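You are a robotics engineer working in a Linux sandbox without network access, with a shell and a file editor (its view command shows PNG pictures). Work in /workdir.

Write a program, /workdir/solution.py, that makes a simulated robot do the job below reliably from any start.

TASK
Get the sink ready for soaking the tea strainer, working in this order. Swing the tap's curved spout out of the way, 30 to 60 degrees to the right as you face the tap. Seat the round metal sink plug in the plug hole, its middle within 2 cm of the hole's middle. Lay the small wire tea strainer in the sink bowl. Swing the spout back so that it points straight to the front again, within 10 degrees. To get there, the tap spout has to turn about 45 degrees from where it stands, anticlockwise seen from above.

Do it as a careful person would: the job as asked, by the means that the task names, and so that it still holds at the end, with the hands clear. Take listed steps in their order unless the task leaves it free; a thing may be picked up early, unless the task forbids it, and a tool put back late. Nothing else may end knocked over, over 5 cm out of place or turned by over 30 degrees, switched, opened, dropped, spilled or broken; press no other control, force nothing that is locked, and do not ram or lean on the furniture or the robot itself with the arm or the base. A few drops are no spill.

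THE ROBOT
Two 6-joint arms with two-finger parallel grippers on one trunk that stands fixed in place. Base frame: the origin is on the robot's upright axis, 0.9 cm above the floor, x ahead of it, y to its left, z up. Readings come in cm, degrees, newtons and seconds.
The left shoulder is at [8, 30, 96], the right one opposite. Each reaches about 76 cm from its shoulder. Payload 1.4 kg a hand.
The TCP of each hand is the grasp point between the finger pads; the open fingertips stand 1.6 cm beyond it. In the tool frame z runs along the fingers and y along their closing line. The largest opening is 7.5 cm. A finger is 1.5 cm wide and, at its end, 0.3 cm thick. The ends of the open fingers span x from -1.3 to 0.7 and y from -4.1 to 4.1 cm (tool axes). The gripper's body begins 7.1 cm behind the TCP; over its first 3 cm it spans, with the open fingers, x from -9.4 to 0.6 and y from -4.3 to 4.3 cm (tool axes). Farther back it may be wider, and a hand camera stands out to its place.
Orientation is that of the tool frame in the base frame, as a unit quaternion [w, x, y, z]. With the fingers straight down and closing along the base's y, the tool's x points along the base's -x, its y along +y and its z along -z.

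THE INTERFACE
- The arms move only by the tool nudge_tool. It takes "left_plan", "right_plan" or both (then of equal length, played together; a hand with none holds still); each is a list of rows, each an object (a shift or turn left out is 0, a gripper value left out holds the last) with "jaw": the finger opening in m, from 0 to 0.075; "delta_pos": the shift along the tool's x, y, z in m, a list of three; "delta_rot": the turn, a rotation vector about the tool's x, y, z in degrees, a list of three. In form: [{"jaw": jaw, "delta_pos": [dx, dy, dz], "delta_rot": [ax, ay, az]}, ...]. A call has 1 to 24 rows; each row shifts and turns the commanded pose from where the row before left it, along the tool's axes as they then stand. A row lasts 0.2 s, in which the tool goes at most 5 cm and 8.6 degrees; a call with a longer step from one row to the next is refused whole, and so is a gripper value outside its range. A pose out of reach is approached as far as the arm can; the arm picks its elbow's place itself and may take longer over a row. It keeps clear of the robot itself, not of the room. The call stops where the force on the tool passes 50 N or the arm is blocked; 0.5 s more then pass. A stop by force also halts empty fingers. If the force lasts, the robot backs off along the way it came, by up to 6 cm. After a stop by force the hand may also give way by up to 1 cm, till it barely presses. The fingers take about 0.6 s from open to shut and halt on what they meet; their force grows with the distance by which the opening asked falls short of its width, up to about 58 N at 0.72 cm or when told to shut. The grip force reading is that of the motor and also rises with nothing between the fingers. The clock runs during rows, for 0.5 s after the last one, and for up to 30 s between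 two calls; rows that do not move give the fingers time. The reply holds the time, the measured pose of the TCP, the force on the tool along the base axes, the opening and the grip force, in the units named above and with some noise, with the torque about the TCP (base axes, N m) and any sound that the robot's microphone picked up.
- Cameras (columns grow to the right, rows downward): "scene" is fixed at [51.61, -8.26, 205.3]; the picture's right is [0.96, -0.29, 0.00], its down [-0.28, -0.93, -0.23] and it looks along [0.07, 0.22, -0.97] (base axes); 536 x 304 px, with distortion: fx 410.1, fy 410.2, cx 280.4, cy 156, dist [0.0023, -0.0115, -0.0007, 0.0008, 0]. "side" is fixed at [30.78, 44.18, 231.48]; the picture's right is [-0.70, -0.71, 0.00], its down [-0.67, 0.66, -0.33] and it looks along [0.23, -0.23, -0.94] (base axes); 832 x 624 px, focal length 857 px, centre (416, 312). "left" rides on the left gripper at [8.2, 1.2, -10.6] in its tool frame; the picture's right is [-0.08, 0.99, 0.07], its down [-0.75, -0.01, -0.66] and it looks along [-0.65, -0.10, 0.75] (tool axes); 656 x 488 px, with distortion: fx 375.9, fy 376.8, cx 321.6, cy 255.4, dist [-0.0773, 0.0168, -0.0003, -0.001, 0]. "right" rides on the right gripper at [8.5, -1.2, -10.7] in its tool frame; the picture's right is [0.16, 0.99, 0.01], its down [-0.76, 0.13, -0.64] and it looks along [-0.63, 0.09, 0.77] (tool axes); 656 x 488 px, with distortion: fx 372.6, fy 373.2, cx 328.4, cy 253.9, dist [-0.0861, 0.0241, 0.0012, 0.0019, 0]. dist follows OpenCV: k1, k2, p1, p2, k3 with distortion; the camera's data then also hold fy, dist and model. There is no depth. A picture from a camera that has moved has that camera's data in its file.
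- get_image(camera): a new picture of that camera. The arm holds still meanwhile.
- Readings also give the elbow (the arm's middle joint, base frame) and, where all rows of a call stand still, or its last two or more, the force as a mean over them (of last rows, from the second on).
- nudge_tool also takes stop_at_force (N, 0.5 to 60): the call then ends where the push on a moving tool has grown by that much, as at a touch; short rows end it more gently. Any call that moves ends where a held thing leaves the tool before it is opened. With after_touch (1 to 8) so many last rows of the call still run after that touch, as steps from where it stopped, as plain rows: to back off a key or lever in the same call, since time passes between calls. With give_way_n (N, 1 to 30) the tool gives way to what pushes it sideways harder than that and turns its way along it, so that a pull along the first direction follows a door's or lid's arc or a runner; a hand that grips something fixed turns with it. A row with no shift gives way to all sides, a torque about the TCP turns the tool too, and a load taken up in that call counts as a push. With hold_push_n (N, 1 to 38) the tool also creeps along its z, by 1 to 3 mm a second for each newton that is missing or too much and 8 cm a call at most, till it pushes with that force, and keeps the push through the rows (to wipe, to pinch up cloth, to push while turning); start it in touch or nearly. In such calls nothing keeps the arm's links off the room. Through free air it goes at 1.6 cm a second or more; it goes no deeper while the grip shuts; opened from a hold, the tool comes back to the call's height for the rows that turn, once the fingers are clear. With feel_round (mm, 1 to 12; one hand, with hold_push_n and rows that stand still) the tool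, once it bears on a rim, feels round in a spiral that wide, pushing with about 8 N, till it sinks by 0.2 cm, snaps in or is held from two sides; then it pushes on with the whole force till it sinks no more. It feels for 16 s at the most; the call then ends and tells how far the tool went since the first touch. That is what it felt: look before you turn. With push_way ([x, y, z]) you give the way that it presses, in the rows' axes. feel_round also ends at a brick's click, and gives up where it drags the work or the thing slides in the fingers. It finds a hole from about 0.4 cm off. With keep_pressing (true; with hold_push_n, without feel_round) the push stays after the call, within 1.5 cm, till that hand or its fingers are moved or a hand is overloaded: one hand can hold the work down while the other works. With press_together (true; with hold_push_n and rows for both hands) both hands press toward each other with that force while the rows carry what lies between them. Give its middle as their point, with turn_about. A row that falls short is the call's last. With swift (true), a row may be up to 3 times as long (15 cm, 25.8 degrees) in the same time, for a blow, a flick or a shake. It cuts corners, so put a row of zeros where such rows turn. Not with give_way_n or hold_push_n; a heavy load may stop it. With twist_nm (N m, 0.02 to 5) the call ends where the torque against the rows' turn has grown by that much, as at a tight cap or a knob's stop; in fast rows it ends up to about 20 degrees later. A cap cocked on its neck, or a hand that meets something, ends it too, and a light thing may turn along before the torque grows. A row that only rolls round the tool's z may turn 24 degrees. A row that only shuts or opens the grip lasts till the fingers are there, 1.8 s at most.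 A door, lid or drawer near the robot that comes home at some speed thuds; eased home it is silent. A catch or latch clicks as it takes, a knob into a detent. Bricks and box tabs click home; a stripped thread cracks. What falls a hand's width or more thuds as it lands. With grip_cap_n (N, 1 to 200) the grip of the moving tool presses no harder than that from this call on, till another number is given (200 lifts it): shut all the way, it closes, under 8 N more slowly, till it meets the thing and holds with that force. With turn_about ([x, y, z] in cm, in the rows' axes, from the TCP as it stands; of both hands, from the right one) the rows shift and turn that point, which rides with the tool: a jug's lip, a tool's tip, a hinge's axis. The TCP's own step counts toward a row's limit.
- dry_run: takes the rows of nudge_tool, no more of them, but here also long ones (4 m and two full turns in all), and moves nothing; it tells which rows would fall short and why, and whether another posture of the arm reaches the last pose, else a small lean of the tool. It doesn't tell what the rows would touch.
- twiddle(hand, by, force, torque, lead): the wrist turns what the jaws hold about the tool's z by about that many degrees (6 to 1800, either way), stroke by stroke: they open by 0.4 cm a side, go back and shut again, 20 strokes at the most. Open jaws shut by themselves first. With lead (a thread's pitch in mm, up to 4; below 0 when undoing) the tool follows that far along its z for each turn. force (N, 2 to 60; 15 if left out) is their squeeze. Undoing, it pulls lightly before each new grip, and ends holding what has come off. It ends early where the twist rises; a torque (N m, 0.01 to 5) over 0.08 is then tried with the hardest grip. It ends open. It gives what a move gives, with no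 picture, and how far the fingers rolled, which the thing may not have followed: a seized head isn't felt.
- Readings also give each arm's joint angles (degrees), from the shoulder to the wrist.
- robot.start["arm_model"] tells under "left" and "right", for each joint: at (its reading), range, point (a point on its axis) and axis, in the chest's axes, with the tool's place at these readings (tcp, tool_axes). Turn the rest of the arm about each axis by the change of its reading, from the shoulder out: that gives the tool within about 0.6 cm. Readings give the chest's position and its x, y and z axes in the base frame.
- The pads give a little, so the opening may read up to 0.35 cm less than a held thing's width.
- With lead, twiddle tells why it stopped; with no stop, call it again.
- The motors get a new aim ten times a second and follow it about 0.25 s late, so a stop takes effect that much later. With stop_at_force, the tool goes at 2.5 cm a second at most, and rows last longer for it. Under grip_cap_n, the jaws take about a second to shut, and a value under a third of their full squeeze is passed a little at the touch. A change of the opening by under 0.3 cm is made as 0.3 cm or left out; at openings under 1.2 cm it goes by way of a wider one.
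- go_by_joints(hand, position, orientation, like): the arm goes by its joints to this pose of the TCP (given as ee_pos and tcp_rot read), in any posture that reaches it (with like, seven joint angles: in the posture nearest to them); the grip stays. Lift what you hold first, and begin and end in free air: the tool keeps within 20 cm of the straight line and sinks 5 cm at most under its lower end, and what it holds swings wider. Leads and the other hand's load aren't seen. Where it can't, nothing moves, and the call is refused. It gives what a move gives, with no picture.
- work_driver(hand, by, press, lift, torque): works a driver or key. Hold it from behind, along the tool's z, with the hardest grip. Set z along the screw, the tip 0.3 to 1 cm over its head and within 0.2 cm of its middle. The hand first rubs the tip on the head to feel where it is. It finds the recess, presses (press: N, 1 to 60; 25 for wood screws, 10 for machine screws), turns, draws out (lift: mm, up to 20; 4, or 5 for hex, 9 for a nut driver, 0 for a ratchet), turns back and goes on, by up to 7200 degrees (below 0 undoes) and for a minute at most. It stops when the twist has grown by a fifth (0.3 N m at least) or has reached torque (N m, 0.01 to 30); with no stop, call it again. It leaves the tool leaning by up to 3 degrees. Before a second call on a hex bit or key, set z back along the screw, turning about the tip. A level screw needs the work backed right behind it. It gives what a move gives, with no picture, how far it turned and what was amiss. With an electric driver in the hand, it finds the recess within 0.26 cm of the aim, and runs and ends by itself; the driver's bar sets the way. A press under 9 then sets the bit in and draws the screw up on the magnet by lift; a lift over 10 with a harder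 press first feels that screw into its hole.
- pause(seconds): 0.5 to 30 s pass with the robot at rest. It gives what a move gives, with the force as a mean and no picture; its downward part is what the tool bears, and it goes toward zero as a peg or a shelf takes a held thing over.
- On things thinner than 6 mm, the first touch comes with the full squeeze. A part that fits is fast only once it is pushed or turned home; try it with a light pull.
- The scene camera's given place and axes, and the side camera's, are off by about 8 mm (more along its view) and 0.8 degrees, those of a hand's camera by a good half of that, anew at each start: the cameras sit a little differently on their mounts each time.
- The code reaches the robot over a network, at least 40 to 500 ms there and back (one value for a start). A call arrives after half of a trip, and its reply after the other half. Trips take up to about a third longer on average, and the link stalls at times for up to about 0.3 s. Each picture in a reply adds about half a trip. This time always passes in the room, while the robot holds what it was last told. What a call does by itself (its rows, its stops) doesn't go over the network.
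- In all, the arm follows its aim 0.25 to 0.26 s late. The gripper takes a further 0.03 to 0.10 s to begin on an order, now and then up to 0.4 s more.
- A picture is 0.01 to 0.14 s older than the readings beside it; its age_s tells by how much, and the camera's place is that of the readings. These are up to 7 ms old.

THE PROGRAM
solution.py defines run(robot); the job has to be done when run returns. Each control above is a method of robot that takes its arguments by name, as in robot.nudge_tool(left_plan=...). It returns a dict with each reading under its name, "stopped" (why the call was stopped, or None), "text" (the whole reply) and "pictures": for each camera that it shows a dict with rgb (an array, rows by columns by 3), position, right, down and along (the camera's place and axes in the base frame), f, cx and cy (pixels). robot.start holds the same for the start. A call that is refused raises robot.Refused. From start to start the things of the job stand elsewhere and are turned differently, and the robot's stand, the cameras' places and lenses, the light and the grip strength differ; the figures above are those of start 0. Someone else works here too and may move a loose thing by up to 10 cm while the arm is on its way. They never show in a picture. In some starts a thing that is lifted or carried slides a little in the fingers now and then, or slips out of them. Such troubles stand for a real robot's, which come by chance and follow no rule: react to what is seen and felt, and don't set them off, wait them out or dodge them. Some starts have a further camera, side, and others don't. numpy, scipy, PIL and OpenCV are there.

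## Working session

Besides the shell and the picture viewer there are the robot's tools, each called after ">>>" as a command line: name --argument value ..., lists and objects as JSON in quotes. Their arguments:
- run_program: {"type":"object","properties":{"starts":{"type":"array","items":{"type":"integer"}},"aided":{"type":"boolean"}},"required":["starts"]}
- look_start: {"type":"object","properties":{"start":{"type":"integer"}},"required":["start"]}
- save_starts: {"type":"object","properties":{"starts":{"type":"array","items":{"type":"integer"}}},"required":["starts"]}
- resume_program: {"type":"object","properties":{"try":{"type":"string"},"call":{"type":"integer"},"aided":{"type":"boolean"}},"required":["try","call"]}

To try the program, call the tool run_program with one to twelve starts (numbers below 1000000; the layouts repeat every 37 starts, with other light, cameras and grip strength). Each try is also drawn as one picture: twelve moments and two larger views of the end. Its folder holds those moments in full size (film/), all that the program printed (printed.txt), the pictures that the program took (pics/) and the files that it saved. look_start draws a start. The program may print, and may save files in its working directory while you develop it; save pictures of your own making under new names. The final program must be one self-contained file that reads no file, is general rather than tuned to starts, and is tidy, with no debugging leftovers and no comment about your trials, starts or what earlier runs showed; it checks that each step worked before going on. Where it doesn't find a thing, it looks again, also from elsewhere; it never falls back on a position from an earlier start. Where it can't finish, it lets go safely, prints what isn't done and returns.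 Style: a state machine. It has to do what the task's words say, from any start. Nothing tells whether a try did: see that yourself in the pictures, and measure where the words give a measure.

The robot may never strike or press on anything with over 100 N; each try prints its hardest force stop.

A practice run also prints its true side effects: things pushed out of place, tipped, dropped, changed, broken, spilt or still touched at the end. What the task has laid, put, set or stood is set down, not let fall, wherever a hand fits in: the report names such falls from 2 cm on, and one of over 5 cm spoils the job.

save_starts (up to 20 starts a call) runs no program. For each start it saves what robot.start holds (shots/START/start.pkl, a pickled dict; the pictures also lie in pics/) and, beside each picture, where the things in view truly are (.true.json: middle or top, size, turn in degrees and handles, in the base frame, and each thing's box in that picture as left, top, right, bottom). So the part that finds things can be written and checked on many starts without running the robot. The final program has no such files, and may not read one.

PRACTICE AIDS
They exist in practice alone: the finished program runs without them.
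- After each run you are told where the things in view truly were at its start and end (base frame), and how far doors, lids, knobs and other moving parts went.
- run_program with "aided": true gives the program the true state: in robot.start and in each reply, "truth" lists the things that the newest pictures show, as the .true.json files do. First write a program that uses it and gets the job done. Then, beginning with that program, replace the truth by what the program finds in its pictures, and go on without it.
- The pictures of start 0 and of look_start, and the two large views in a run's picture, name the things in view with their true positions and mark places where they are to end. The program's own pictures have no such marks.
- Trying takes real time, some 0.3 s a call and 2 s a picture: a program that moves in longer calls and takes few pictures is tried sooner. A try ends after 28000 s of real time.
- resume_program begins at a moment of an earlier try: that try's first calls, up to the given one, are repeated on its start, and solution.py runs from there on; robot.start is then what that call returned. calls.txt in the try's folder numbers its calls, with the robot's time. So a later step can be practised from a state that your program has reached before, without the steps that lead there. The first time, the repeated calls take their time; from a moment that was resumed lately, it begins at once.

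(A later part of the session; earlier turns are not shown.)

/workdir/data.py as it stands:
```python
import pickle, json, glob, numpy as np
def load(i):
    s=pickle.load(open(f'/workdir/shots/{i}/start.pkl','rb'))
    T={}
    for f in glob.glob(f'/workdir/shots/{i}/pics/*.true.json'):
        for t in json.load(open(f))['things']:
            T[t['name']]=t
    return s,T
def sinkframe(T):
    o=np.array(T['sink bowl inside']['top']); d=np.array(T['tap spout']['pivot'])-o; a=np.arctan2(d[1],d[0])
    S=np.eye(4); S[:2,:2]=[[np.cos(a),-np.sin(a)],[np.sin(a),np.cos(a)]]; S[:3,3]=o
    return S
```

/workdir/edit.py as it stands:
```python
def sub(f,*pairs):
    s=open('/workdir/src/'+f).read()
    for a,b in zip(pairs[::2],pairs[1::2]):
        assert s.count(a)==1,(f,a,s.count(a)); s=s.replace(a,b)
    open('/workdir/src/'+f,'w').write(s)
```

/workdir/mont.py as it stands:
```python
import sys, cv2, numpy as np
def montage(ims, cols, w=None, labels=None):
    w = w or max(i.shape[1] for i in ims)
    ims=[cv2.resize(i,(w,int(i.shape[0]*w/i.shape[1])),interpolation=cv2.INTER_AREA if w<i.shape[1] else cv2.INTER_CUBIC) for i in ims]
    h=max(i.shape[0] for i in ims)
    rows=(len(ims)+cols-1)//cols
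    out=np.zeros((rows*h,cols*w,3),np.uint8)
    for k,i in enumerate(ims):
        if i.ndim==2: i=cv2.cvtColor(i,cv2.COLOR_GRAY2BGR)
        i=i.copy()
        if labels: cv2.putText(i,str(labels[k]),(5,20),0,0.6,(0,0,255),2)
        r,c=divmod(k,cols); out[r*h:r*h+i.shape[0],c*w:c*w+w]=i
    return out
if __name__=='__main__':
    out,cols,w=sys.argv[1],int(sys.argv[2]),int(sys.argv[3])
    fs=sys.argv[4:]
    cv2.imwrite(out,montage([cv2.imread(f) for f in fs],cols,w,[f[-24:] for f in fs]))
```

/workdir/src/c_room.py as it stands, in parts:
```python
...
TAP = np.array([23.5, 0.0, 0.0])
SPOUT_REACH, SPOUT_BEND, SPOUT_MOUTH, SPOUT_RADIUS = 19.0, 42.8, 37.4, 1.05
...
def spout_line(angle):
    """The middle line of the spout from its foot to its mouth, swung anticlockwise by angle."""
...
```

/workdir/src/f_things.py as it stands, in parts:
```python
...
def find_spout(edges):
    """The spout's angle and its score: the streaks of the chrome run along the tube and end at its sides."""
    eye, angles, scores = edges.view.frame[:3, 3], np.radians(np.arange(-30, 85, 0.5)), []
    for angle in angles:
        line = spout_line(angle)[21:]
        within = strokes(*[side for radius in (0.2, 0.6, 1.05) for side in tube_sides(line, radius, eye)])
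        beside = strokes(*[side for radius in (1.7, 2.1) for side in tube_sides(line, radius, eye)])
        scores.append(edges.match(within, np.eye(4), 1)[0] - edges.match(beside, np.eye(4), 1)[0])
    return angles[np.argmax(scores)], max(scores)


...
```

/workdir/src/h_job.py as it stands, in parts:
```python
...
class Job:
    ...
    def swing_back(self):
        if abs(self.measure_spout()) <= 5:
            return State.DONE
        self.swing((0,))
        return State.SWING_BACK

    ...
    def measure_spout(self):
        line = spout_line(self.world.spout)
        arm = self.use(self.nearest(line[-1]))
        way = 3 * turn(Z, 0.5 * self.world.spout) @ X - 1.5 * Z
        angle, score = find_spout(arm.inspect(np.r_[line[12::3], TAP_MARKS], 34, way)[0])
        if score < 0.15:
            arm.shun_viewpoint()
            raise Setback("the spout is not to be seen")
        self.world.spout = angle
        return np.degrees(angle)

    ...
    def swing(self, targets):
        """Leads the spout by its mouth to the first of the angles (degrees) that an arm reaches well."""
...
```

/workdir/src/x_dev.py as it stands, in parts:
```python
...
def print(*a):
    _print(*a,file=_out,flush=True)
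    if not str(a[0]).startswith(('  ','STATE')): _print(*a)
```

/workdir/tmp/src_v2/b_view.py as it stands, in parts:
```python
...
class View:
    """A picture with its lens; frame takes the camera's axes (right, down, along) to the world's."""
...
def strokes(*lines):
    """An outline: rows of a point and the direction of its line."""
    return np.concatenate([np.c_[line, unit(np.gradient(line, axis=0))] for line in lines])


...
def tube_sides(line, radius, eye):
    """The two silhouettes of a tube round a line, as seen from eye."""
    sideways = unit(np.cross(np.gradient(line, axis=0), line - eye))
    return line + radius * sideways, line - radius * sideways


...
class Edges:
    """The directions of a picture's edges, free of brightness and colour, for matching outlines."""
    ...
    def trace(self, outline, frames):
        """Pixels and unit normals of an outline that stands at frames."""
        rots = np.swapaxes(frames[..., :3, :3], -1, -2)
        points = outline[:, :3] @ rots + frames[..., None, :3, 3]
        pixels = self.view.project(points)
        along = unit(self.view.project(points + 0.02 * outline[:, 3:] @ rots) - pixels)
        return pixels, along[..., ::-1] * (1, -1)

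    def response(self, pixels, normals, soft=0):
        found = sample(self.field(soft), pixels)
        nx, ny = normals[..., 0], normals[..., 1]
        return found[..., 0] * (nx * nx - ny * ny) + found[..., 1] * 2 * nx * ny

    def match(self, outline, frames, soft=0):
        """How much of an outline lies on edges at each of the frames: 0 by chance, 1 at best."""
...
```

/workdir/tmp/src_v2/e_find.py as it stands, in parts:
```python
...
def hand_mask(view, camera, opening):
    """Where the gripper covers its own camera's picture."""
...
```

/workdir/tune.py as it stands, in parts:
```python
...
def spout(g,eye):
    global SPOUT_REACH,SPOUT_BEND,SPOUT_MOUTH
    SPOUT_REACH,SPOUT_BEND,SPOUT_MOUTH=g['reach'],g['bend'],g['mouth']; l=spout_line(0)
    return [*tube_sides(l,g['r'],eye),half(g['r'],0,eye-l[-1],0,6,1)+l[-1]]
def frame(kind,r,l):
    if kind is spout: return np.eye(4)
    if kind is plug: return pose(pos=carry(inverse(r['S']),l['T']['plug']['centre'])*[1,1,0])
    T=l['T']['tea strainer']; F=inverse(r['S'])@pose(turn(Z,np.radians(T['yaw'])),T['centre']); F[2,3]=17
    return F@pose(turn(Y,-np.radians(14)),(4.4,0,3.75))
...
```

>>> run_program --starts '[1012,1013,1031,1033,1018]'

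```text
start 1012: the program ran to its end; ended at 246 s after 100 calls; force stops 0; side effects: none; picture: runs/022_start1012/film.png
truly, at the start (base frame, cm): tap spout middle [78.2, 17.9, 118.0], turned to 0.0 degrees (shut 0.0, open 60.0); plug middle [66.9, 28.4, 75.1], turned -140.0 degrees; kitchen sink plug hole top [65.5, 17.5, 73.8], turned -88.0 degrees; tea strainer middle [64.9, -20.5, 93.1], turned -49.0 degrees; sink bowl inside top [62.5, 17.4, 73.8], turned -88.0 degrees; sponge middle [41.7, -30.0, 92.4]; dish brush middle [55.9, -47.8, 92.7], turned 18.0 degrees; dish cloth middle [54.6, -70.8, 90.8], its own corners [[37.6, -56.5, 90.8], [40.3, -86.7, 90.9], [70.6, -84.5, 90.8], [67.9, -54.4, 90.8]], 100% lying open; top sink unit drawer middle [57.8, -60.7, 78.4], slid to 0.0 (shut 0.0, open 47.5)
truly, at the end (base frame, cm): tap spout middle [78.2, 17.6, 118.0], turned to 2.0 degrees (shut 0.0, open 60.0); plug middle [65.0, 17.5, 75.1], turned -137.0 degrees; kitchen sink plug hole top [65.5, 17.5, 73.8], turned -88.0 degrees; tea strainer middle [61.1, 3.6, 76.1], turned 8.0 degrees; sink bowl inside top [62.5, 17.4, 73.8], turned -88.0 degrees; sponge middle [41.7, -30.0, 92.4]
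truly, parts that move: tap spout turns from 0 (shut) to 60 (open) degrees: 0 at the start, 0 to 42.7 on the way, 2 at the end; top sink unit drawer slides from 0 (shut) to 475 (open) mm: 0 at the start, 0 to 0 on the way, 0 at the end; tap lever turns from 0 (shut) to 40 (open) degrees: 0 at the start, 0 to 0 on the way, 0 at the end
Setback in seat_plug: the left arm was stopped: stopped in row 11 (left hand): the held thing left the tool; the commanded pose is now the measured one
Done.

start 1013: the program ran to its end; ended at 194 s after 82 calls; force stops 0; side effects: none; picture: runs/022_start1013/film.png
truly, at the start (base frame, cm): tap spout middle [81.2, 15.4, 117.7], turned to 0.0 degrees (shut 0.0, open 60.0); plug middle [68.3, 13.6, 74.9], turned -85.0 degrees; kitchen sink plug hole top [68.5, 15.9, 73.5], turned -92.0 degrees; tea strainer middle [56.6, -13.9, 92.9], turned 176.0 degrees; sink bowl inside top [65.5, 16.0, 73.5], turned -92.0 degrees; sponge middle [49.7, -33.1, 92.1]; dish brush middle [58.1, -39.9, 92.5], turned 24.0 degrees; dish cloth middle [51.8, -71.5, 90.6], its own corners [[35.8, -56.2, 90.6], [36.5, -86.4, 90.6], [66.9, -86.3, 90.6], [66.2, -56.0, 90.6]], 100% lying open; top sink unit drawer middle [55.7, -61.7, 78.2], slid to 0.0 (shut 0.0, open 47.5)
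truly, at the end (base frame, cm): tap spout middle [81.2, 15.4, 117.7], turned to 0.4 degrees (shut 0.0, open 60.0); plug middle [68.5, 15.9, 74.9], turned -80.0 degrees; kitchen sink plug hole top [68.5, 15.9, 73.5], turned -92.0 degrees; tea strainer middle [68.7, 3.1, 75.9], turned -167.0 degrees; sink bowl inside top [65.5, 16.0, 73.5], turned -92.0 degrees; sponge middle [49.7, -33.1, 92.1]; dish brush middle [58.1, -39.9, 92.5], turned 24.0 degrees
truly, parts that move: tap spout turns from 0 (shut) to 60 (open) degrees: 0 at the start, 0 to 44.4 on the way, 0.4 at the end; top sink unit drawer slides from 0 (shut) to 475 (open) mm: 0 at the start, 0 to 0 on the way, 0 at the end; tap lever turns from 0 (shut) to 40 (open) degrees: 0 at the start, 0 to 0 on the way, 0 at the end
Done.

start 1031: the program ran to its end; ended at 229 s after 80 calls; force stops 0; side effects: none; picture: runs/022_start1031/film.png
truly, at the start (base frame, cm): tap spout middle [78.2, 16.6, 117.6], turned to 0.0 degrees (shut 0.0, open 60.0); plug middle [63.1, 26.7, 74.7], turned 29.0 degrees; kitchen sink plug hole top [65.5, 16.6, 73.4], turned -90.0 degrees; tea strainer middle [65.6, -27.7, 92.7], turned 21.0 degrees; sink bowl inside top [62.5, 16.6, 73.4], turned -90.0 degrees; sponge middle [48.4, -29.0, 92.0]; dish brush middle [51.9, -41.4, 92.3], turned 5.0 degrees; dish cloth middle [51.9, -71.4, 90.4], its own corners [[35.4, -56.6, 90.4], [37.2, -86.8, 90.5], [67.6, -85.6, 90.4], [65.7, -55.4, 90.4]], 100% lying open; top sink unit drawer middle [55.5, -61.4, 78.0], slid to 0.0 (shut 0.0, open 47.5)
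truly, at the end (base frame, cm): tap spout middle [78.2, 16.6, 117.6], turned to 0.0 degrees (shut 0.0, open 60.0); plug middle [65.3, 16.5, 74.7], turned -36.0 degrees; kitchen sink plug hole top [65.5, 16.6, 73.4], turned -90.0 degrees; tea strainer middle [66.1, 3.4, 75.7], turned 9.0 degrees; sink bowl inside top [62.5, 16.6, 73.4], turned -90.0 degrees; sponge middle [48.4, -29.0, 92.0]; dish brush middle [51.9, -41.4, 92.3], turned 5.0 degrees
truly, parts that move: tap spout turns from 0 (shut) to 60 (open) degrees: 0 at the start, -0.7 to 45.9 on the way, 0 at the end; top sink unit drawer slides from 0 (shut) to 475 (open) mm: 0 at the start, 0 to 0 on the way, 0 at the end; tap lever turns from 0 (shut) to 40 (open) degrees: 0 at the start, 0 to 0 on the way, 0 at the end; left sink unit sink cupboard door turns from 0 (shut) to 94 (open) degrees: 0 at the start, 0 to 0 on the way, 0 at the end; right sink unit sink cupboard door turns from 0 (shut) to 94 (open) degrees: 0 at the start, 0 to 0 on the way, 0 at the end
Done.

start 1033: the program ran to its end; ended at 272 s after 101 calls; force stops 0; side effects: none; picture: runs/022_start1033/film.png
truly, at the start (base frame, cm): tap spout middle [81.1, 4.0, 118.6], turned to 0.0 degrees (shut 0.0, open 60.0); plug middle [67.4, 20.7, 75.7], turned -148.0 degrees; kitchen sink plug hole top [68.4, 5.5, 74.4], turned -97.0 degrees; tea strainer middle [50.3, -26.6, 93.8], turned 152.0 degrees; sink bowl inside top [65.5, 5.8, 74.4], turned -97.0 degrees; sponge middle [40.1, -39.5, 93.0]; dish brush middle [42.4, -53.9, 93.4], turned 36.0 degrees; dish cloth middle [44.6, -80.3, 91.5], its own corners [[29.9, -63.7, 91.5], [28.2, -93.9, 91.5], [58.5, -96.2, 91.5], [60.2, -66.0, 91.5]],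 100% lying open; top sink unit drawer middle [49.3, -70.8, 79.1], slid to 0.0 (shut 0.0, open 47.5)
truly, at the end (base frame, cm): tap spout middle [81.0, 3.6, 118.6], turned to 2.9 degrees (shut 0.0, open 60.0); plug middle [68.3, 5.6, 75.9], turned 160.0 degrees; kitchen sink plug hole top [68.4, 5.5, 74.4], turned -97.0 degrees; tea strainer middle [56.7, 3.7, 76.8], turned -118.0 degrees; sink bowl inside top [65.5, 5.8, 74.4], turned -97.0 degrees; sponge middle [40.1, -39.5, 93.0]; dish brush middle [42.4, -53.9, 93.4], turned 36.0 degrees
truly, parts that move: tap spout turns from 0 (shut) to 60 (open) degrees: 0 at the start, -2.1 to 46.1 on the way, 2.9 at the end; top sink unit drawer slides from 0 (shut) to 475 (open) mm: 0 at the start, 0 to 0 on the way, 0 at the end; tap lever turns from 0 (shut) to 40 (open) degrees: 0 at the start, 0 to 0 on the way, 0 at the end
Setback in take_plug: the plug does not show where it was
Done.

start 1018: the program ran to its end; ended at 251 s after 97 calls; force stops 0; side effects: none; picture: runs/022_start1018/film.png
truly, at the start (base frame, cm): tap spout middle [58.4, 72.8, 118.8], turned to 0.0 degrees (shut 0.0, open 60.0); plug middle [40.7, 63.3, 75.9], turned -155.0 degrees; kitchen sink plug hole top [48.5, 64.8, 74.6], turned -51.0 degrees; tea strainer middle [72.0, 31.8, 93.9], turned -53.0 degrees; sink bowl inside top [46.2, 62.9, 74.6], turned -51.0 degrees
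truly, at the end (base frame, cm): tap spout middle [58.5, 72.6, 118.8], turned to 2.0 degrees (shut 0.0, open 60.0); plug middle [47.7, 65.2, 75.9], turned 62.0 degrees; kitchen sink plug hole top [48.5, 64.8, 74.6], turned -51.0 degrees; tea strainer middle [35.6, 65.3, 76.9], turned 130.0 degrees; sink bowl inside top [46.2, 62.9, 74.6], turned -51.0 degrees
truly, parts that move: tap spout turns from 0 (shut) to 60 (open) degrees: 0 at the start, 0 to 45.2 on the way, 2 at the end; tap lever turns from 0 (shut) to 40 (open) degrees: 0 at the start, 0 to 0 on the way, 0 at the end; left sink unit sink cupboard door turns from 0 (shut) to 94 (open) degrees: 0 at the start, 0 to 0 on the way, 0 at the end; top sink unit drawer slides from 0 (shut) to 475 (open) mm: 0 at the start, 0 to 0 on the way, 0 at the end
Done.
```

```bash
cd /workdir && cp solution.py tmp/clean_022.py; ls runs/022_start1012 runs/022_start1012/film runs/022_start1012/pics; cat runs/022_start1012/calls.txt | sed -n 1,70p | cut -c1-160
```

```text
runs/022_start1012:
calls.txt
film
film.png
pics
printed.txt
solution.py

runs/022_start1012/film:
00_0s.png
01_18s.png
02_32s.png
03_59s.png
04_73s.png
05_96s.png
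06_108s.png
07_136s.png
08_153s.png
09_189s.png
10_215s.png
11_246s.png

runs/022_start1012/pics:
000_left.json
000_left.png
000_right.json
000_right.png
000_scene.json
000_scene.png
000_side.json
000_side.png
001_scene.json
001_scene.png
002_side.json
002_side.png
005_left.json
005_left.png
007_left.json
007_left.png
021_left.json
021_left.png
023_left.json
023_left.png
026_left.json
026_left.png
030_left.json
030_left.png
043_left.json
043_left.png
046_left.json
046_left.png
053_left.json
053_left.png
065_left.json
065_left.png
069_right.json
069_right.png
071_right.json
071_right.png
074_right.json
074_right.png
077_right.json
077_right.png
090_right.json
090_right.png
103_right.json
103_right.png
107_left.json
107_left.png
110_left.json
110_left.png
125_left.json
125_left.png
1 0.4 s get_image
2 0.5 s get_image
3 8.4 s nudge_tool
4 8.4 s get_image
5 11.0 s nudge_tool
6 11.1 s get_image
7 18.2 s nudge_tool
8 19.9 s nudge_tool
9 21.7 s nudge_tool
10 26.7 s nudge_tool
11 31.2 s nudge_tool
12 32.4 s nudge_tool
13 34.2 s nudge_tool
14 36.1 s nudge_tool
15 41.8 s nudge_tool
16 41.9 s get_image
17 44.9 s nudge_tool
18 44.9 s get_image
19 51.1 s nudge_tool
20 51.2 s get_image
21 59.0 s nudge_tool
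22 60.0 s nudge_tool
23 60.0 s get_image
24 62.6 s nudge_tool
25 63.8 s nudge_tool
26 65.6 s nudge_tool
27 67.9 s nudge_tool
28 69.5 s nudge_tool
29 73.0 s nudge_tool
30 74.8 s nudge_tool
31 76.7 s nudge_tool
32 82.3 s nudge_tool
33 82.4 s get_image
34 89.4 s nudge_tool
35 89.5 s get_image
36 91.6 s nudge_tool
37 93.4 s nudge_tool
38 96.2 s nudge_tool
39 97.7 s nudge_tool
40 99.9 s nudge_tool
41 99.9 s get_image
42 101.7 s nudge_tool
43 102.8 s nudge_tool
44 104.2 s nudge_tool
45 105.8 s nudge_tool
46 108.4 s nudge_tool
47 110.0 s nudge_tool
48 112.0 s nudge_tool
49 115.8 s nudge_tool
50 115.8 s get_image
51 121.4 s nudge_tool
52 126.8 s nudge_tool
53 126.9 s get_image
54 131.5 s nudge_tool
55 131.5 s get_image
56 136.4 s nudge_tool
57 136.4 s get_image
58 144.7 s nudge_tool
59 144.8 s get_image
60 146.9 s nudge_tool
61 148.1 s nudge_tool
62 149.6 s nudge_tool
63 150.8 s nudge_tool
64 151.9 s nudge_tool
65 153.1 s nudge_tool
66 155.5 s nudge_tool
67 157.1 s nudge_tool
68 164.0 s nudge_tool
69 169.2 s nudge_tool
70 169.2 s get_image
```

View /workdir/runs/022_start1012/film.png

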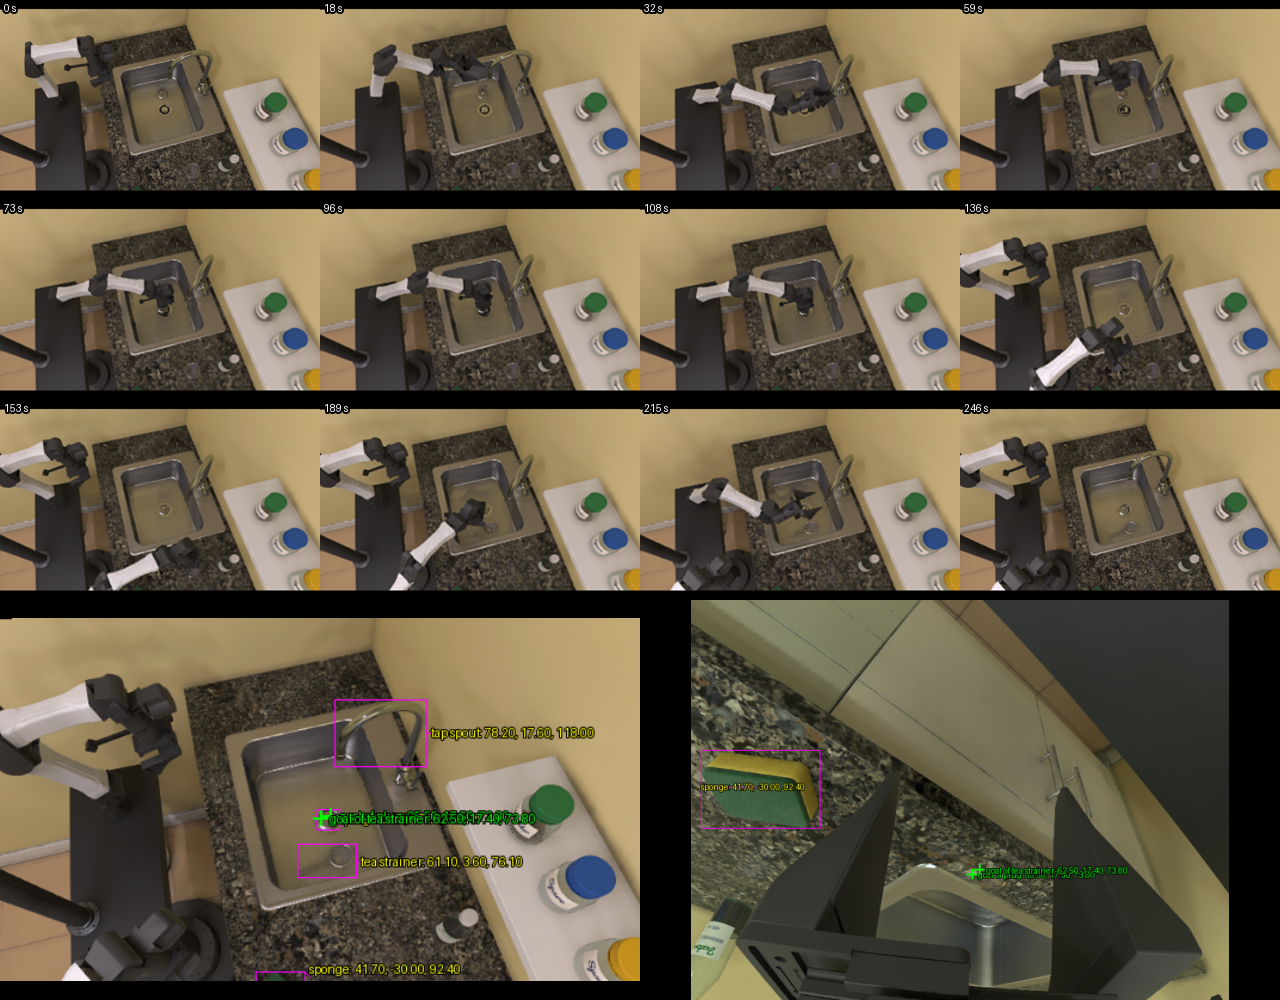

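```bash
cd /workdir && export OMP_NUM_THREADS=1 OPENBLAS_NUM_THREADS=1 && cat > t25.py <<'E'
from dev import *
D=pickle.load(open('tmp/spout.pkl','rb'))
A=np.radians(np.arange(-30,85,0.5))
R=(0.2,0.6,1.05,1.7,2.1)
out=[]
for x in D:
    v=View(x['pic']); v.frame=x['frame']; e=Edges(v,hand_mask(v,x['cam'],x['w'])); eye=v.frame[:3,3]
    resp=np.zeros((2,len(A),len(R),2,33),np.float32); col=np.zeros((len(A),len(R),2,33),np.float32); colz=col.copy()
    for i,a in enumerate(A):
        line=spout_line(a)[12:]
        o=strokes(*[s for r in R for s in tube_sides(line,r,eye)])
        px,n=e.trace(o,np.eye(4))
        for s in (0,1): resp[s,i]=e.response(px,n,s).reshape(len(R),2,-1)
        d=o[:,:3]-eye; t=((TAP-eye)[:2]@d[:,:2].T)/(d[:,:2]**2).sum(1); P=eye+t[:,None]*d
        col[i]=np.linalg.norm((P-TAP)[:,:2],axis=1).reshape(len(R),2,-1); colz[i]=P[:,2].reshape(len(R),2,-1)
    out.append(dict(resp=resp,col=col,colz=colz,t=x['t'],eye=eye,d=x['d'],i=x['i']))
pickle.dump(out,open('tmp/spoutresp.pkl','wb'))
E
time python t25.py && cat > t26.py <<'E'
import pickle,numpy as np
from scipy import ndimage
np.set_printoptions(precision=2,suppress=True,linewidth=200)
O=pickle.load(open('tmp/spoutresp.pkl','rb')); A=np.arange(-30,85,0.5)
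def ev(name,f):
    E=[];S=[];M=[]
    for o in O:
        s=f(o); E.append(A[s.argmax()]-o['t']); S.append(s.max()); M.append(s[abs(A-o['t'])<2].max()-s[abs(A-o['t'])>4].max())
    E=np.array(E); print('%-28s mean %.2f sd %.2f'%(name,E.mean(),E.std()),np.sort(E)[:3],np.sort(E)[-3:],'smin %.2f'%min(S),'margin',np.sort(M)[:4],'%.2f'%np.median(M))
def sat(o,s): return np.tanh(ndimage.uniform_filter1d(o['resp'][s],5,axis=-1)/.45)
for s in (0,1):
  for first in (9,4):
    for w in ((1/3,1/3,1/3,-.5,-.5),(0,0,1,0,0),(1/3,1/3,1/3,0,0),(.2,.2,.6,-.25,-.25),(0,.3,.7,-.7,0)):
        w=np.array(w)
        ev('s%d f%d %s'%(s,first,w),lambda o:sat(o,s)[...,first:].mean((2,3))@w)
        def g(o):
            m=(o['col']>np.where(o['colz']<27,2.6,1.6))[...,first:]; r=sat(o,s)[...,first:]
            base=np.array([.5,.5,.5,0,0])[:,None,None]
            return np.where(m,r,base).mean((2,3))@w
        ev('    masked',g)
E
python t26.py
```

```text
s0 f9 [ 0.33  0.33  0.33 -0.5  -0.5 ] mean -0.22 sd 1.29 [-6.5 -5.6 -5. ] [1.6 1.7 2.7] smin 0.15 margin [-0.12 -0.11 -0.04 -0.04] 0.19
    masked                   mean -10.69 sd 12.94 [-42.3 -41.  -38.7] [12.3 15.5 17. ] smin 0.43 margin [-0.3  -0.3  -0.3  -0.29] -0.06
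s0 f9 [0 0 1 0 0]            mean -0.07 sd 0.93 [-6.7 -1.5 -1.4] [2.7 2.8 3.1] smin 0.20 margin [-0.01  0.    0.    0.01] 0.18
    masked                   mean -2.31 sd 7.91 [-44.  -40.8 -38.7] [6.  7.  7.8] smin 0.30 margin [-0.26 -0.12 -0.11 -0.11] 0.14
s0 f9 [0.33 0.33 0.33 0.   0.  ] mean -0.97 sd 4.63 [-40.5 -28.5 -11.9] [3.  3.3 3.4] smin 0.08 margin [-0.05 -0.04 -0.03 -0.03] 0.07
    masked                   mean -13.09 sd 13.58 [-41.  -40.8 -38.7] [12.7 16.  17. ] smin 0.39 margin [-0.36 -0.33 -0.32 -0.32] -0.21
s0 f9 [ 0.2   0.2   0.6  -0.25 -0.25] mean -0.08 sd 0.91 [-4.5 -3.5 -3. ] [2.  2.7 2.8] smin 0.19 margin [-0.05  0.02  0.03  0.07] 0.21
    masked                   mean -8.48 sd 12.81 [-41.  -40.8 -38.7] [12.7 15.5 17. ] smin 0.36 margin [-0.2  -0.2  -0.19 -0.19] -0.00
s0 f9 [ 0.   0.3  0.7 -0.7  0. ] mean -0.22 sd 1.04 [-6.6 -4.5 -3.5] [1.5 1.6 2.5] smin 0.20 margin [-0.1  -0.07  0.    0.01] 0.29
    masked                   mean -1.38 sd 4.81 [-35.6 -14.8 -14.5] [10.5 11.3 11.5] smin 0.37 margin [-0.22 -0.2  -0.19 -0.17] 0.10
s0 f4 [ 0.33  0.33  0.33 -0.5  -0.5 ] mean -0.06 sd 1.23 [-5.6 -5.  -4.5] [2.  2.7 5.5] smin 0.18 margin [-0.07 -0.07 -0.03 -0.03] 0.18
    masked                   mean -9.29 sd 12.09 [-41.  -38.1 -35.3] [12.3 15.5 17. ] smin 0.44 margin [-0.29 -0.29 -0.26 -0.25] -0.03
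s0 f4 [0 0 1 0 0]            mean 0.20 sd 1.97 [-6.7 -1.5 -1.4] [ 7.   7.8 16.4] smin 0.20 margin [-0.08 -0.04 -0.04 -0.  ] 0.16
    masked                   mean -2.43 sd 7.69 [-44.  -40.8 -38.7] [6.  7.  7.8] smin 0.33 margin [-0.19 -0.12 -0.11 -0.1 ] 0.12
s0 f4 [0.33 0.33 0.33 0.   0.  ] mean -0.50 sd 4.77 [-40.5 -28.5 -11.9] [4.8 5.3 7.8] smin 0.07 margin [-0.03 -0.02 -0.02 -0.02] 0.06
    masked                   mean -13.09 sd 13.58 [-41.  -40.8 -38.7] [12.7 16.  17. ] smin 0.41 margin [-0.32 -0.3  -0.29 -0.28] -0.18
s0 f4 [ 0.2   0.2   0.6  -0.25 -0.25] mean -0.04 sd 0.86 [-4.5 -3.  -2. ] [2.  2.7 2.8] smin 0.18 margin [-0.04  0.02  0.04  0.06] 0.18
    masked                   mean -7.53 sd 12.01 [-41.  -40.8 -38.7] [11.5 12.7 17. ] smin 0.39 margin [-0.2  -0.19 -0.18 -0.16] 0.01
s0 f4 [ 0.   0.3  0.7 -0.7  0. ] mean -0.11 sd 1.13 [-6.6 -4.5 -3.5] [2.8 3.  3.8] smin 0.23 margin [-0.06 -0.05  0.01  0.02] 0.22
    masked                   mean -1.80 sd 5.33 [-35.6 -20.3 -14.8] [10.5 11.3 11.5] smin 0.38 margin [-0.25 -0.21 -0.2  -0.19] 0.10
s1 f9 [ 0.33  0.33  0.33 -0.5  -0.5 ] mean -0.12 sd 1.08 [-5.6 -4.5 -4. ] [1.6 2.6 3.5] smin 0.16 margin [-0.15 -0.13 -0.02 -0.02] 0.25
    masked                   mean -5.54 sd 9.75 [-41.  -35.6 -30.8] [12.3 15.5 17. ] smin 0.41 margin [-0.26 -0.26 -0.25 -0.24] 0.03
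s1 f9 [0 0 1 0 0]            mean -0.13 sd 0.89 [-6.7 -3.  -1.6] [1.1 2.8 3.1] smin 0.21 margin [-0.03  0.03  0.06  0.07] 0.27
    masked                   mean -0.77 sd 4.00 [-40.8  -8.3  -7.4] [2.8 5.7 6. ] smin 0.32 margin [-0.11 -0.1  -0.08 -0.07] 0.21
s1 f9 [0.33 0.33 0.33 0.   0.  ] mean -0.65 sd 3.96 [-42.  -11.9  -6.6] [2.7 2.8 3. ] smin 0.08 margin [-0.01 -0.01 -0.01 -0.  ] 0.10
    masked                   mean -13.01 sd 13.62 [-41.  -40.8 -39.7] [12.7 16.  17. ] smin 0.38 margin [-0.31 -0.3  -0.29 -0.29] -0.17
s1 f9 [ 0.2   0.2   0.6  -0.25 -0.25] mean -0.07 sd 0.74 [-3.5 -3.  -1.6] [1.6 2.  2.8] smin 0.19 margin [0.03 0.06 0.08 0.09] 0.29
    masked                   mean -2.69 sd 7.66 [-41.  -40.8 -35.6] [11.3 11.5 12.7] smin 0.38 margin [-0.19 -0.17 -0.15 -0.14] 0.08
s1 f9 [ 0.   0.3  0.7 -0.7  0. ] mean -0.12 sd 0.97 [-6.6 -3.5 -2.9] [1.6 2.5 2.8] smin 0.22 margin [-0.03  0.04  0.05  0.08] 0.36
    masked                   mean -0.79 sd 3.10 [-14.8 -14.5 -12.6] [ 1.6 10.5 11.5] smin 0.36 margin [-0.18 -0.18 -0.17 -0.15] 0.19
s1 f4 [ 0.33  0.33  0.33 -0.5  -0.5 ] mean -0.08 sd 1.07 [-5.6 -4.5 -4. ] [1.6 2.6 3.5] smin 0.20 margin [-0.11 -0.1  -0.01 -0.  ] 0.23
    masked                   mean -4.84 sd 8.90 [-41.5 -35.6 -30.8] [11.5 11.7 12.3] smin 0.42 margin [-0.26 -0.25 -0.24 -0.24] 0.04
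s1 f4 [0 0 1 0 0]            mean -0.07 sd 0.85 [-6.7 -1.5 -1.4] [1.1 2.8 3.1] smin 0.18 margin [-0.1   0.01  0.04  0.05] 0.22
    masked                   mean -0.87 sd 4.16 [-40.8  -8.3  -7.4] [5.7 6.  7.3] smin 0.35 margin [-0.09 -0.09 -0.07 -0.07] 0.18
s1 f4 [0.33 0.33 0.33 0.   0.  ] mean -0.15 sd 1.10 [-6.5 -3.5 -3.5] [2.7 2.8 3. ] smin 0.08 margin [-0.01 -0.    0.    0.  ] 0.09
    masked                   mean -13.01 sd 13.62 [-41.  -40.8 -39.7] [12.7 16.  17. ] smin 0.40 margin [-0.28 -0.27 -0.26 -0.25] -0.14
s1 f4 [ 0.2   0.2   0.6  -0.25 -0.25] mean -0.00 sd 0.64 [-1.6 -1.5 -1.5] [1.6 2.  2.8] smin 0.19 margin [0.03 0.07 0.08 0.09] 0.25
    masked                   mean -2.14 sd 6.65 [-41.  -35.6 -20.3] [11.3 11.5 11.7] smin 0.40 margin [-0.18 -0.17 -0.15 -0.14] 0.08
s1 f4 [ 0.   0.3  0.7 -0.7  0. ] mean -0.04 sd 0.89 [-6.6 -2.5 -1.6] [1.6 2.5 2.8] smin 0.25 margin [-0.01  0.04  0.04  0.07] 0.31
    masked                   mean -1.01 sd 3.22 [-14.8 -14.5 -14.4] [ 1.6  3.8 11.3] smin 0.38 margin [-0.21 -0.19 -0.18 -0.16] 0.19
real	0m25.490s
user	0m24.619s
sys	0m0.712s
```

```bash
cd /workdir && export OMP_NUM_THREADS=1 OPENBLAS_NUM_THREADS=1 && sed -i '/^for s in (0,1):/,$d' t26.py && cat >> t26.py <<'E'
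for first in (7,4):
    for w in ((.2,.2,.6,-.25,-.25),(.15,.15,.7,-.2,-.2),(.1,.1,.8,-.3,0),(.15,.15,.7,-.3,0),(.2,.1,.7,-.2,-.1),(.2,.2,.6,-.15,-.15),(.25,0,.75,-.25,0),(0,.25,.75,-.25,0)):
        w=np.array(w); ev('f%d %s'%(first,w),lambda o:sat(o,1)[...,first:].mean((2,3))@w)
E
python t26.py
```

```text
f7 [ 0.2   0.2   0.6  -0.25 -0.25] mean -0.06 sd 0.75 [-3.5 -3.  -1.6] [1.6 2.  2.8] smin 0.18 margin [0.03 0.06 0.08 0.1 ] 0.27
f7 [ 0.15  0.15  0.7  -0.2  -0.2 ] mean -0.01 sd 0.70 [-3.  -1.6 -1.5] [2.  2.8 3.1] smin 0.18 margin [0.03 0.08 0.1  0.1 ] 0.28
f7 [ 0.1  0.1  0.8 -0.3  0. ] mean 0.03 sd 0.63 [-1.6 -1.5 -1.1] [2.  2.8 3.1] smin 0.20 margin [0.02 0.08 0.09 0.09] 0.29
f7 [ 0.15  0.15  0.7  -0.3   0.  ] mean 0.06 sd 0.70 [-1.6 -1.5 -1.1] [2.8 3.  3.1] smin 0.18 margin [0.02 0.07 0.07 0.08] 0.28
f7 [ 0.2  0.1  0.7 -0.2 -0.1] mean 0.01 sd 0.68 [-3.  -1.6 -1.5] [2.  2.8 3.1] smin 0.18 margin [0.03 0.07 0.08 0.09] 0.26
f7 [ 0.2   0.2   0.6  -0.15 -0.15] mean 0.02 sd 0.66 [-1.6 -1.5 -1.4] [2.  2.8 3.1] smin 0.16 margin [0.02 0.06 0.07 0.09] 0.24
f7 [ 0.25  0.    0.75 -0.25  0.  ] mean 0.06 sd 0.75 [-3.  -1.5 -1.5] [2.8 3.  3.1] smin 0.20 margin [0.03 0.05 0.08 0.08] 0.25
f7 [ 0.    0.25  0.75 -0.25  0.  ] mean 0.01 sd 0.68 [-1.6 -1.5 -1.3] [2.  2.8 3.1] smin 0.19 margin [0.02 0.07 0.08 0.08] 0.27
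f4 [ 0.2   0.2   0.6  -0.25 -0.25] mean -0.00 sd 0.64 [-1.6 -1.5 -1.5] [1.6 2.  2.8] smin 0.19 margin [0.03 0.07 0.08 0.09] 0.25
f4 [ 0.15  0.15  0.7  -0.2  -0.2 ] mean 0.01 sd 0.66 [-1.6 -1.5 -1.4] [2.  2.8 3.1] smin 0.19 margin [0.03 0.07 0.09 0.1 ] 0.26
f4 [ 0.1  0.1  0.8 -0.3  0. ] mean 0.03 sd 0.63 [-1.6 -1.5 -1.1] [2.  2.8 3.1] smin 0.21 margin [0.02 0.06 0.08 0.09] 0.25
f4 [ 0.15  0.15  0.7  -0.3   0.  ] mean 0.06 sd 0.65 [-1.6 -1.5 -1.1] [2.  2.8 3.1] smin 0.20 margin [0.02 0.07 0.07 0.07] 0.24
f4 [ 0.2  0.1  0.7 -0.2 -0.1] mean 0.05 sd 0.63 [-1.5 -1.1 -1.1] [2.  2.8 3.1] smin 0.19 margin [0.03 0.07 0.07 0.08] 0.24
f4 [ 0.2   0.2   0.6  -0.15 -0.15] mean 0.03 sd 0.66 [-1.6 -1.5 -1.4] [2.  2.8 3.1] smin 0.18 margin [0.03 0.06 0.08 0.08] 0.22
f4 [ 0.25  0.    0.75 -0.25  0.  ] mean 0.09 sd 0.72 [-1.5 -1.5 -1.1] [2.8 3.  3.1] smin 0.20 margin [0.03 0.05 0.06 0.06] 0.23
f4 [ 0.    0.25  0.75 -0.25  0.  ] mean 0.02 sd 0.66 [-1.6 -1.5 -1.3] [2.  2.8 3.1] smin 0.20 margin [0.02 0.06 0.07 0.09] 0.23
```

```bash
cd /workdir && export OMP_NUM_THREADS=1 OPENBLAS_NUM_THREADS=1 && python - <<'E'
from edit import sub
sub('f_things.py','''    eye, angles, scores = edges.view.frame[:3, 3], np.radians(np.arange(-30, 85, 0.5)), []
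    for angle in angles:
        line = spout_line(angle)[21:]
        within = strokes(*[side for radius in (0.2, 0.6, 1.05) for side in tube_sides(line, radius, eye)])
        beside = strokes(*[side for radius in (1.7, 2.1) for side in tube_sides(line, radius, eye)])
        scores.append(edges.match(within, np.eye(4), 1)[0] - edges.match(beside, np.eye(4), 1)[0])
    return angles[np.argmax(scores)], max(scores)
''','''    weights = {0.2: 0.15, 0.6: 0.15, SPOUT_RADIUS: 0.7, 1.7: -0.2, 2.1: -0.2}
    eye, angles, scores = edges.view.frame[:3, 3], np.radians(np.arange(-15, 75, 0.5)), []
    for angle in angles:
        line = spout_line(angle)[16:]
        scores.append(sum(weight * edges.match(strokes(*tube_sides(line, radius, eye)), np.eye(4), 1)[0]
                          for radius, weight in weights.items()))
    return angles[np.argmax(scores)], max(scores)
''')
sub('h_job.py','self.swing((0,))','self.swing((1,))','if score < 0.15:','if score < 0.13:','abs(self.measure_spout()) <= 5','abs(self.measure_spout()) <= 6')
E
./build.sh x_dev && echo built && awk 'length>120{print FILENAME": "FNR": "length}' src/[a-w]_*.py
```

```text
built
src/d_arm.py: 121: 122
src/g_plan.py: 134: 122
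src/h_job.py: 249: 121
```

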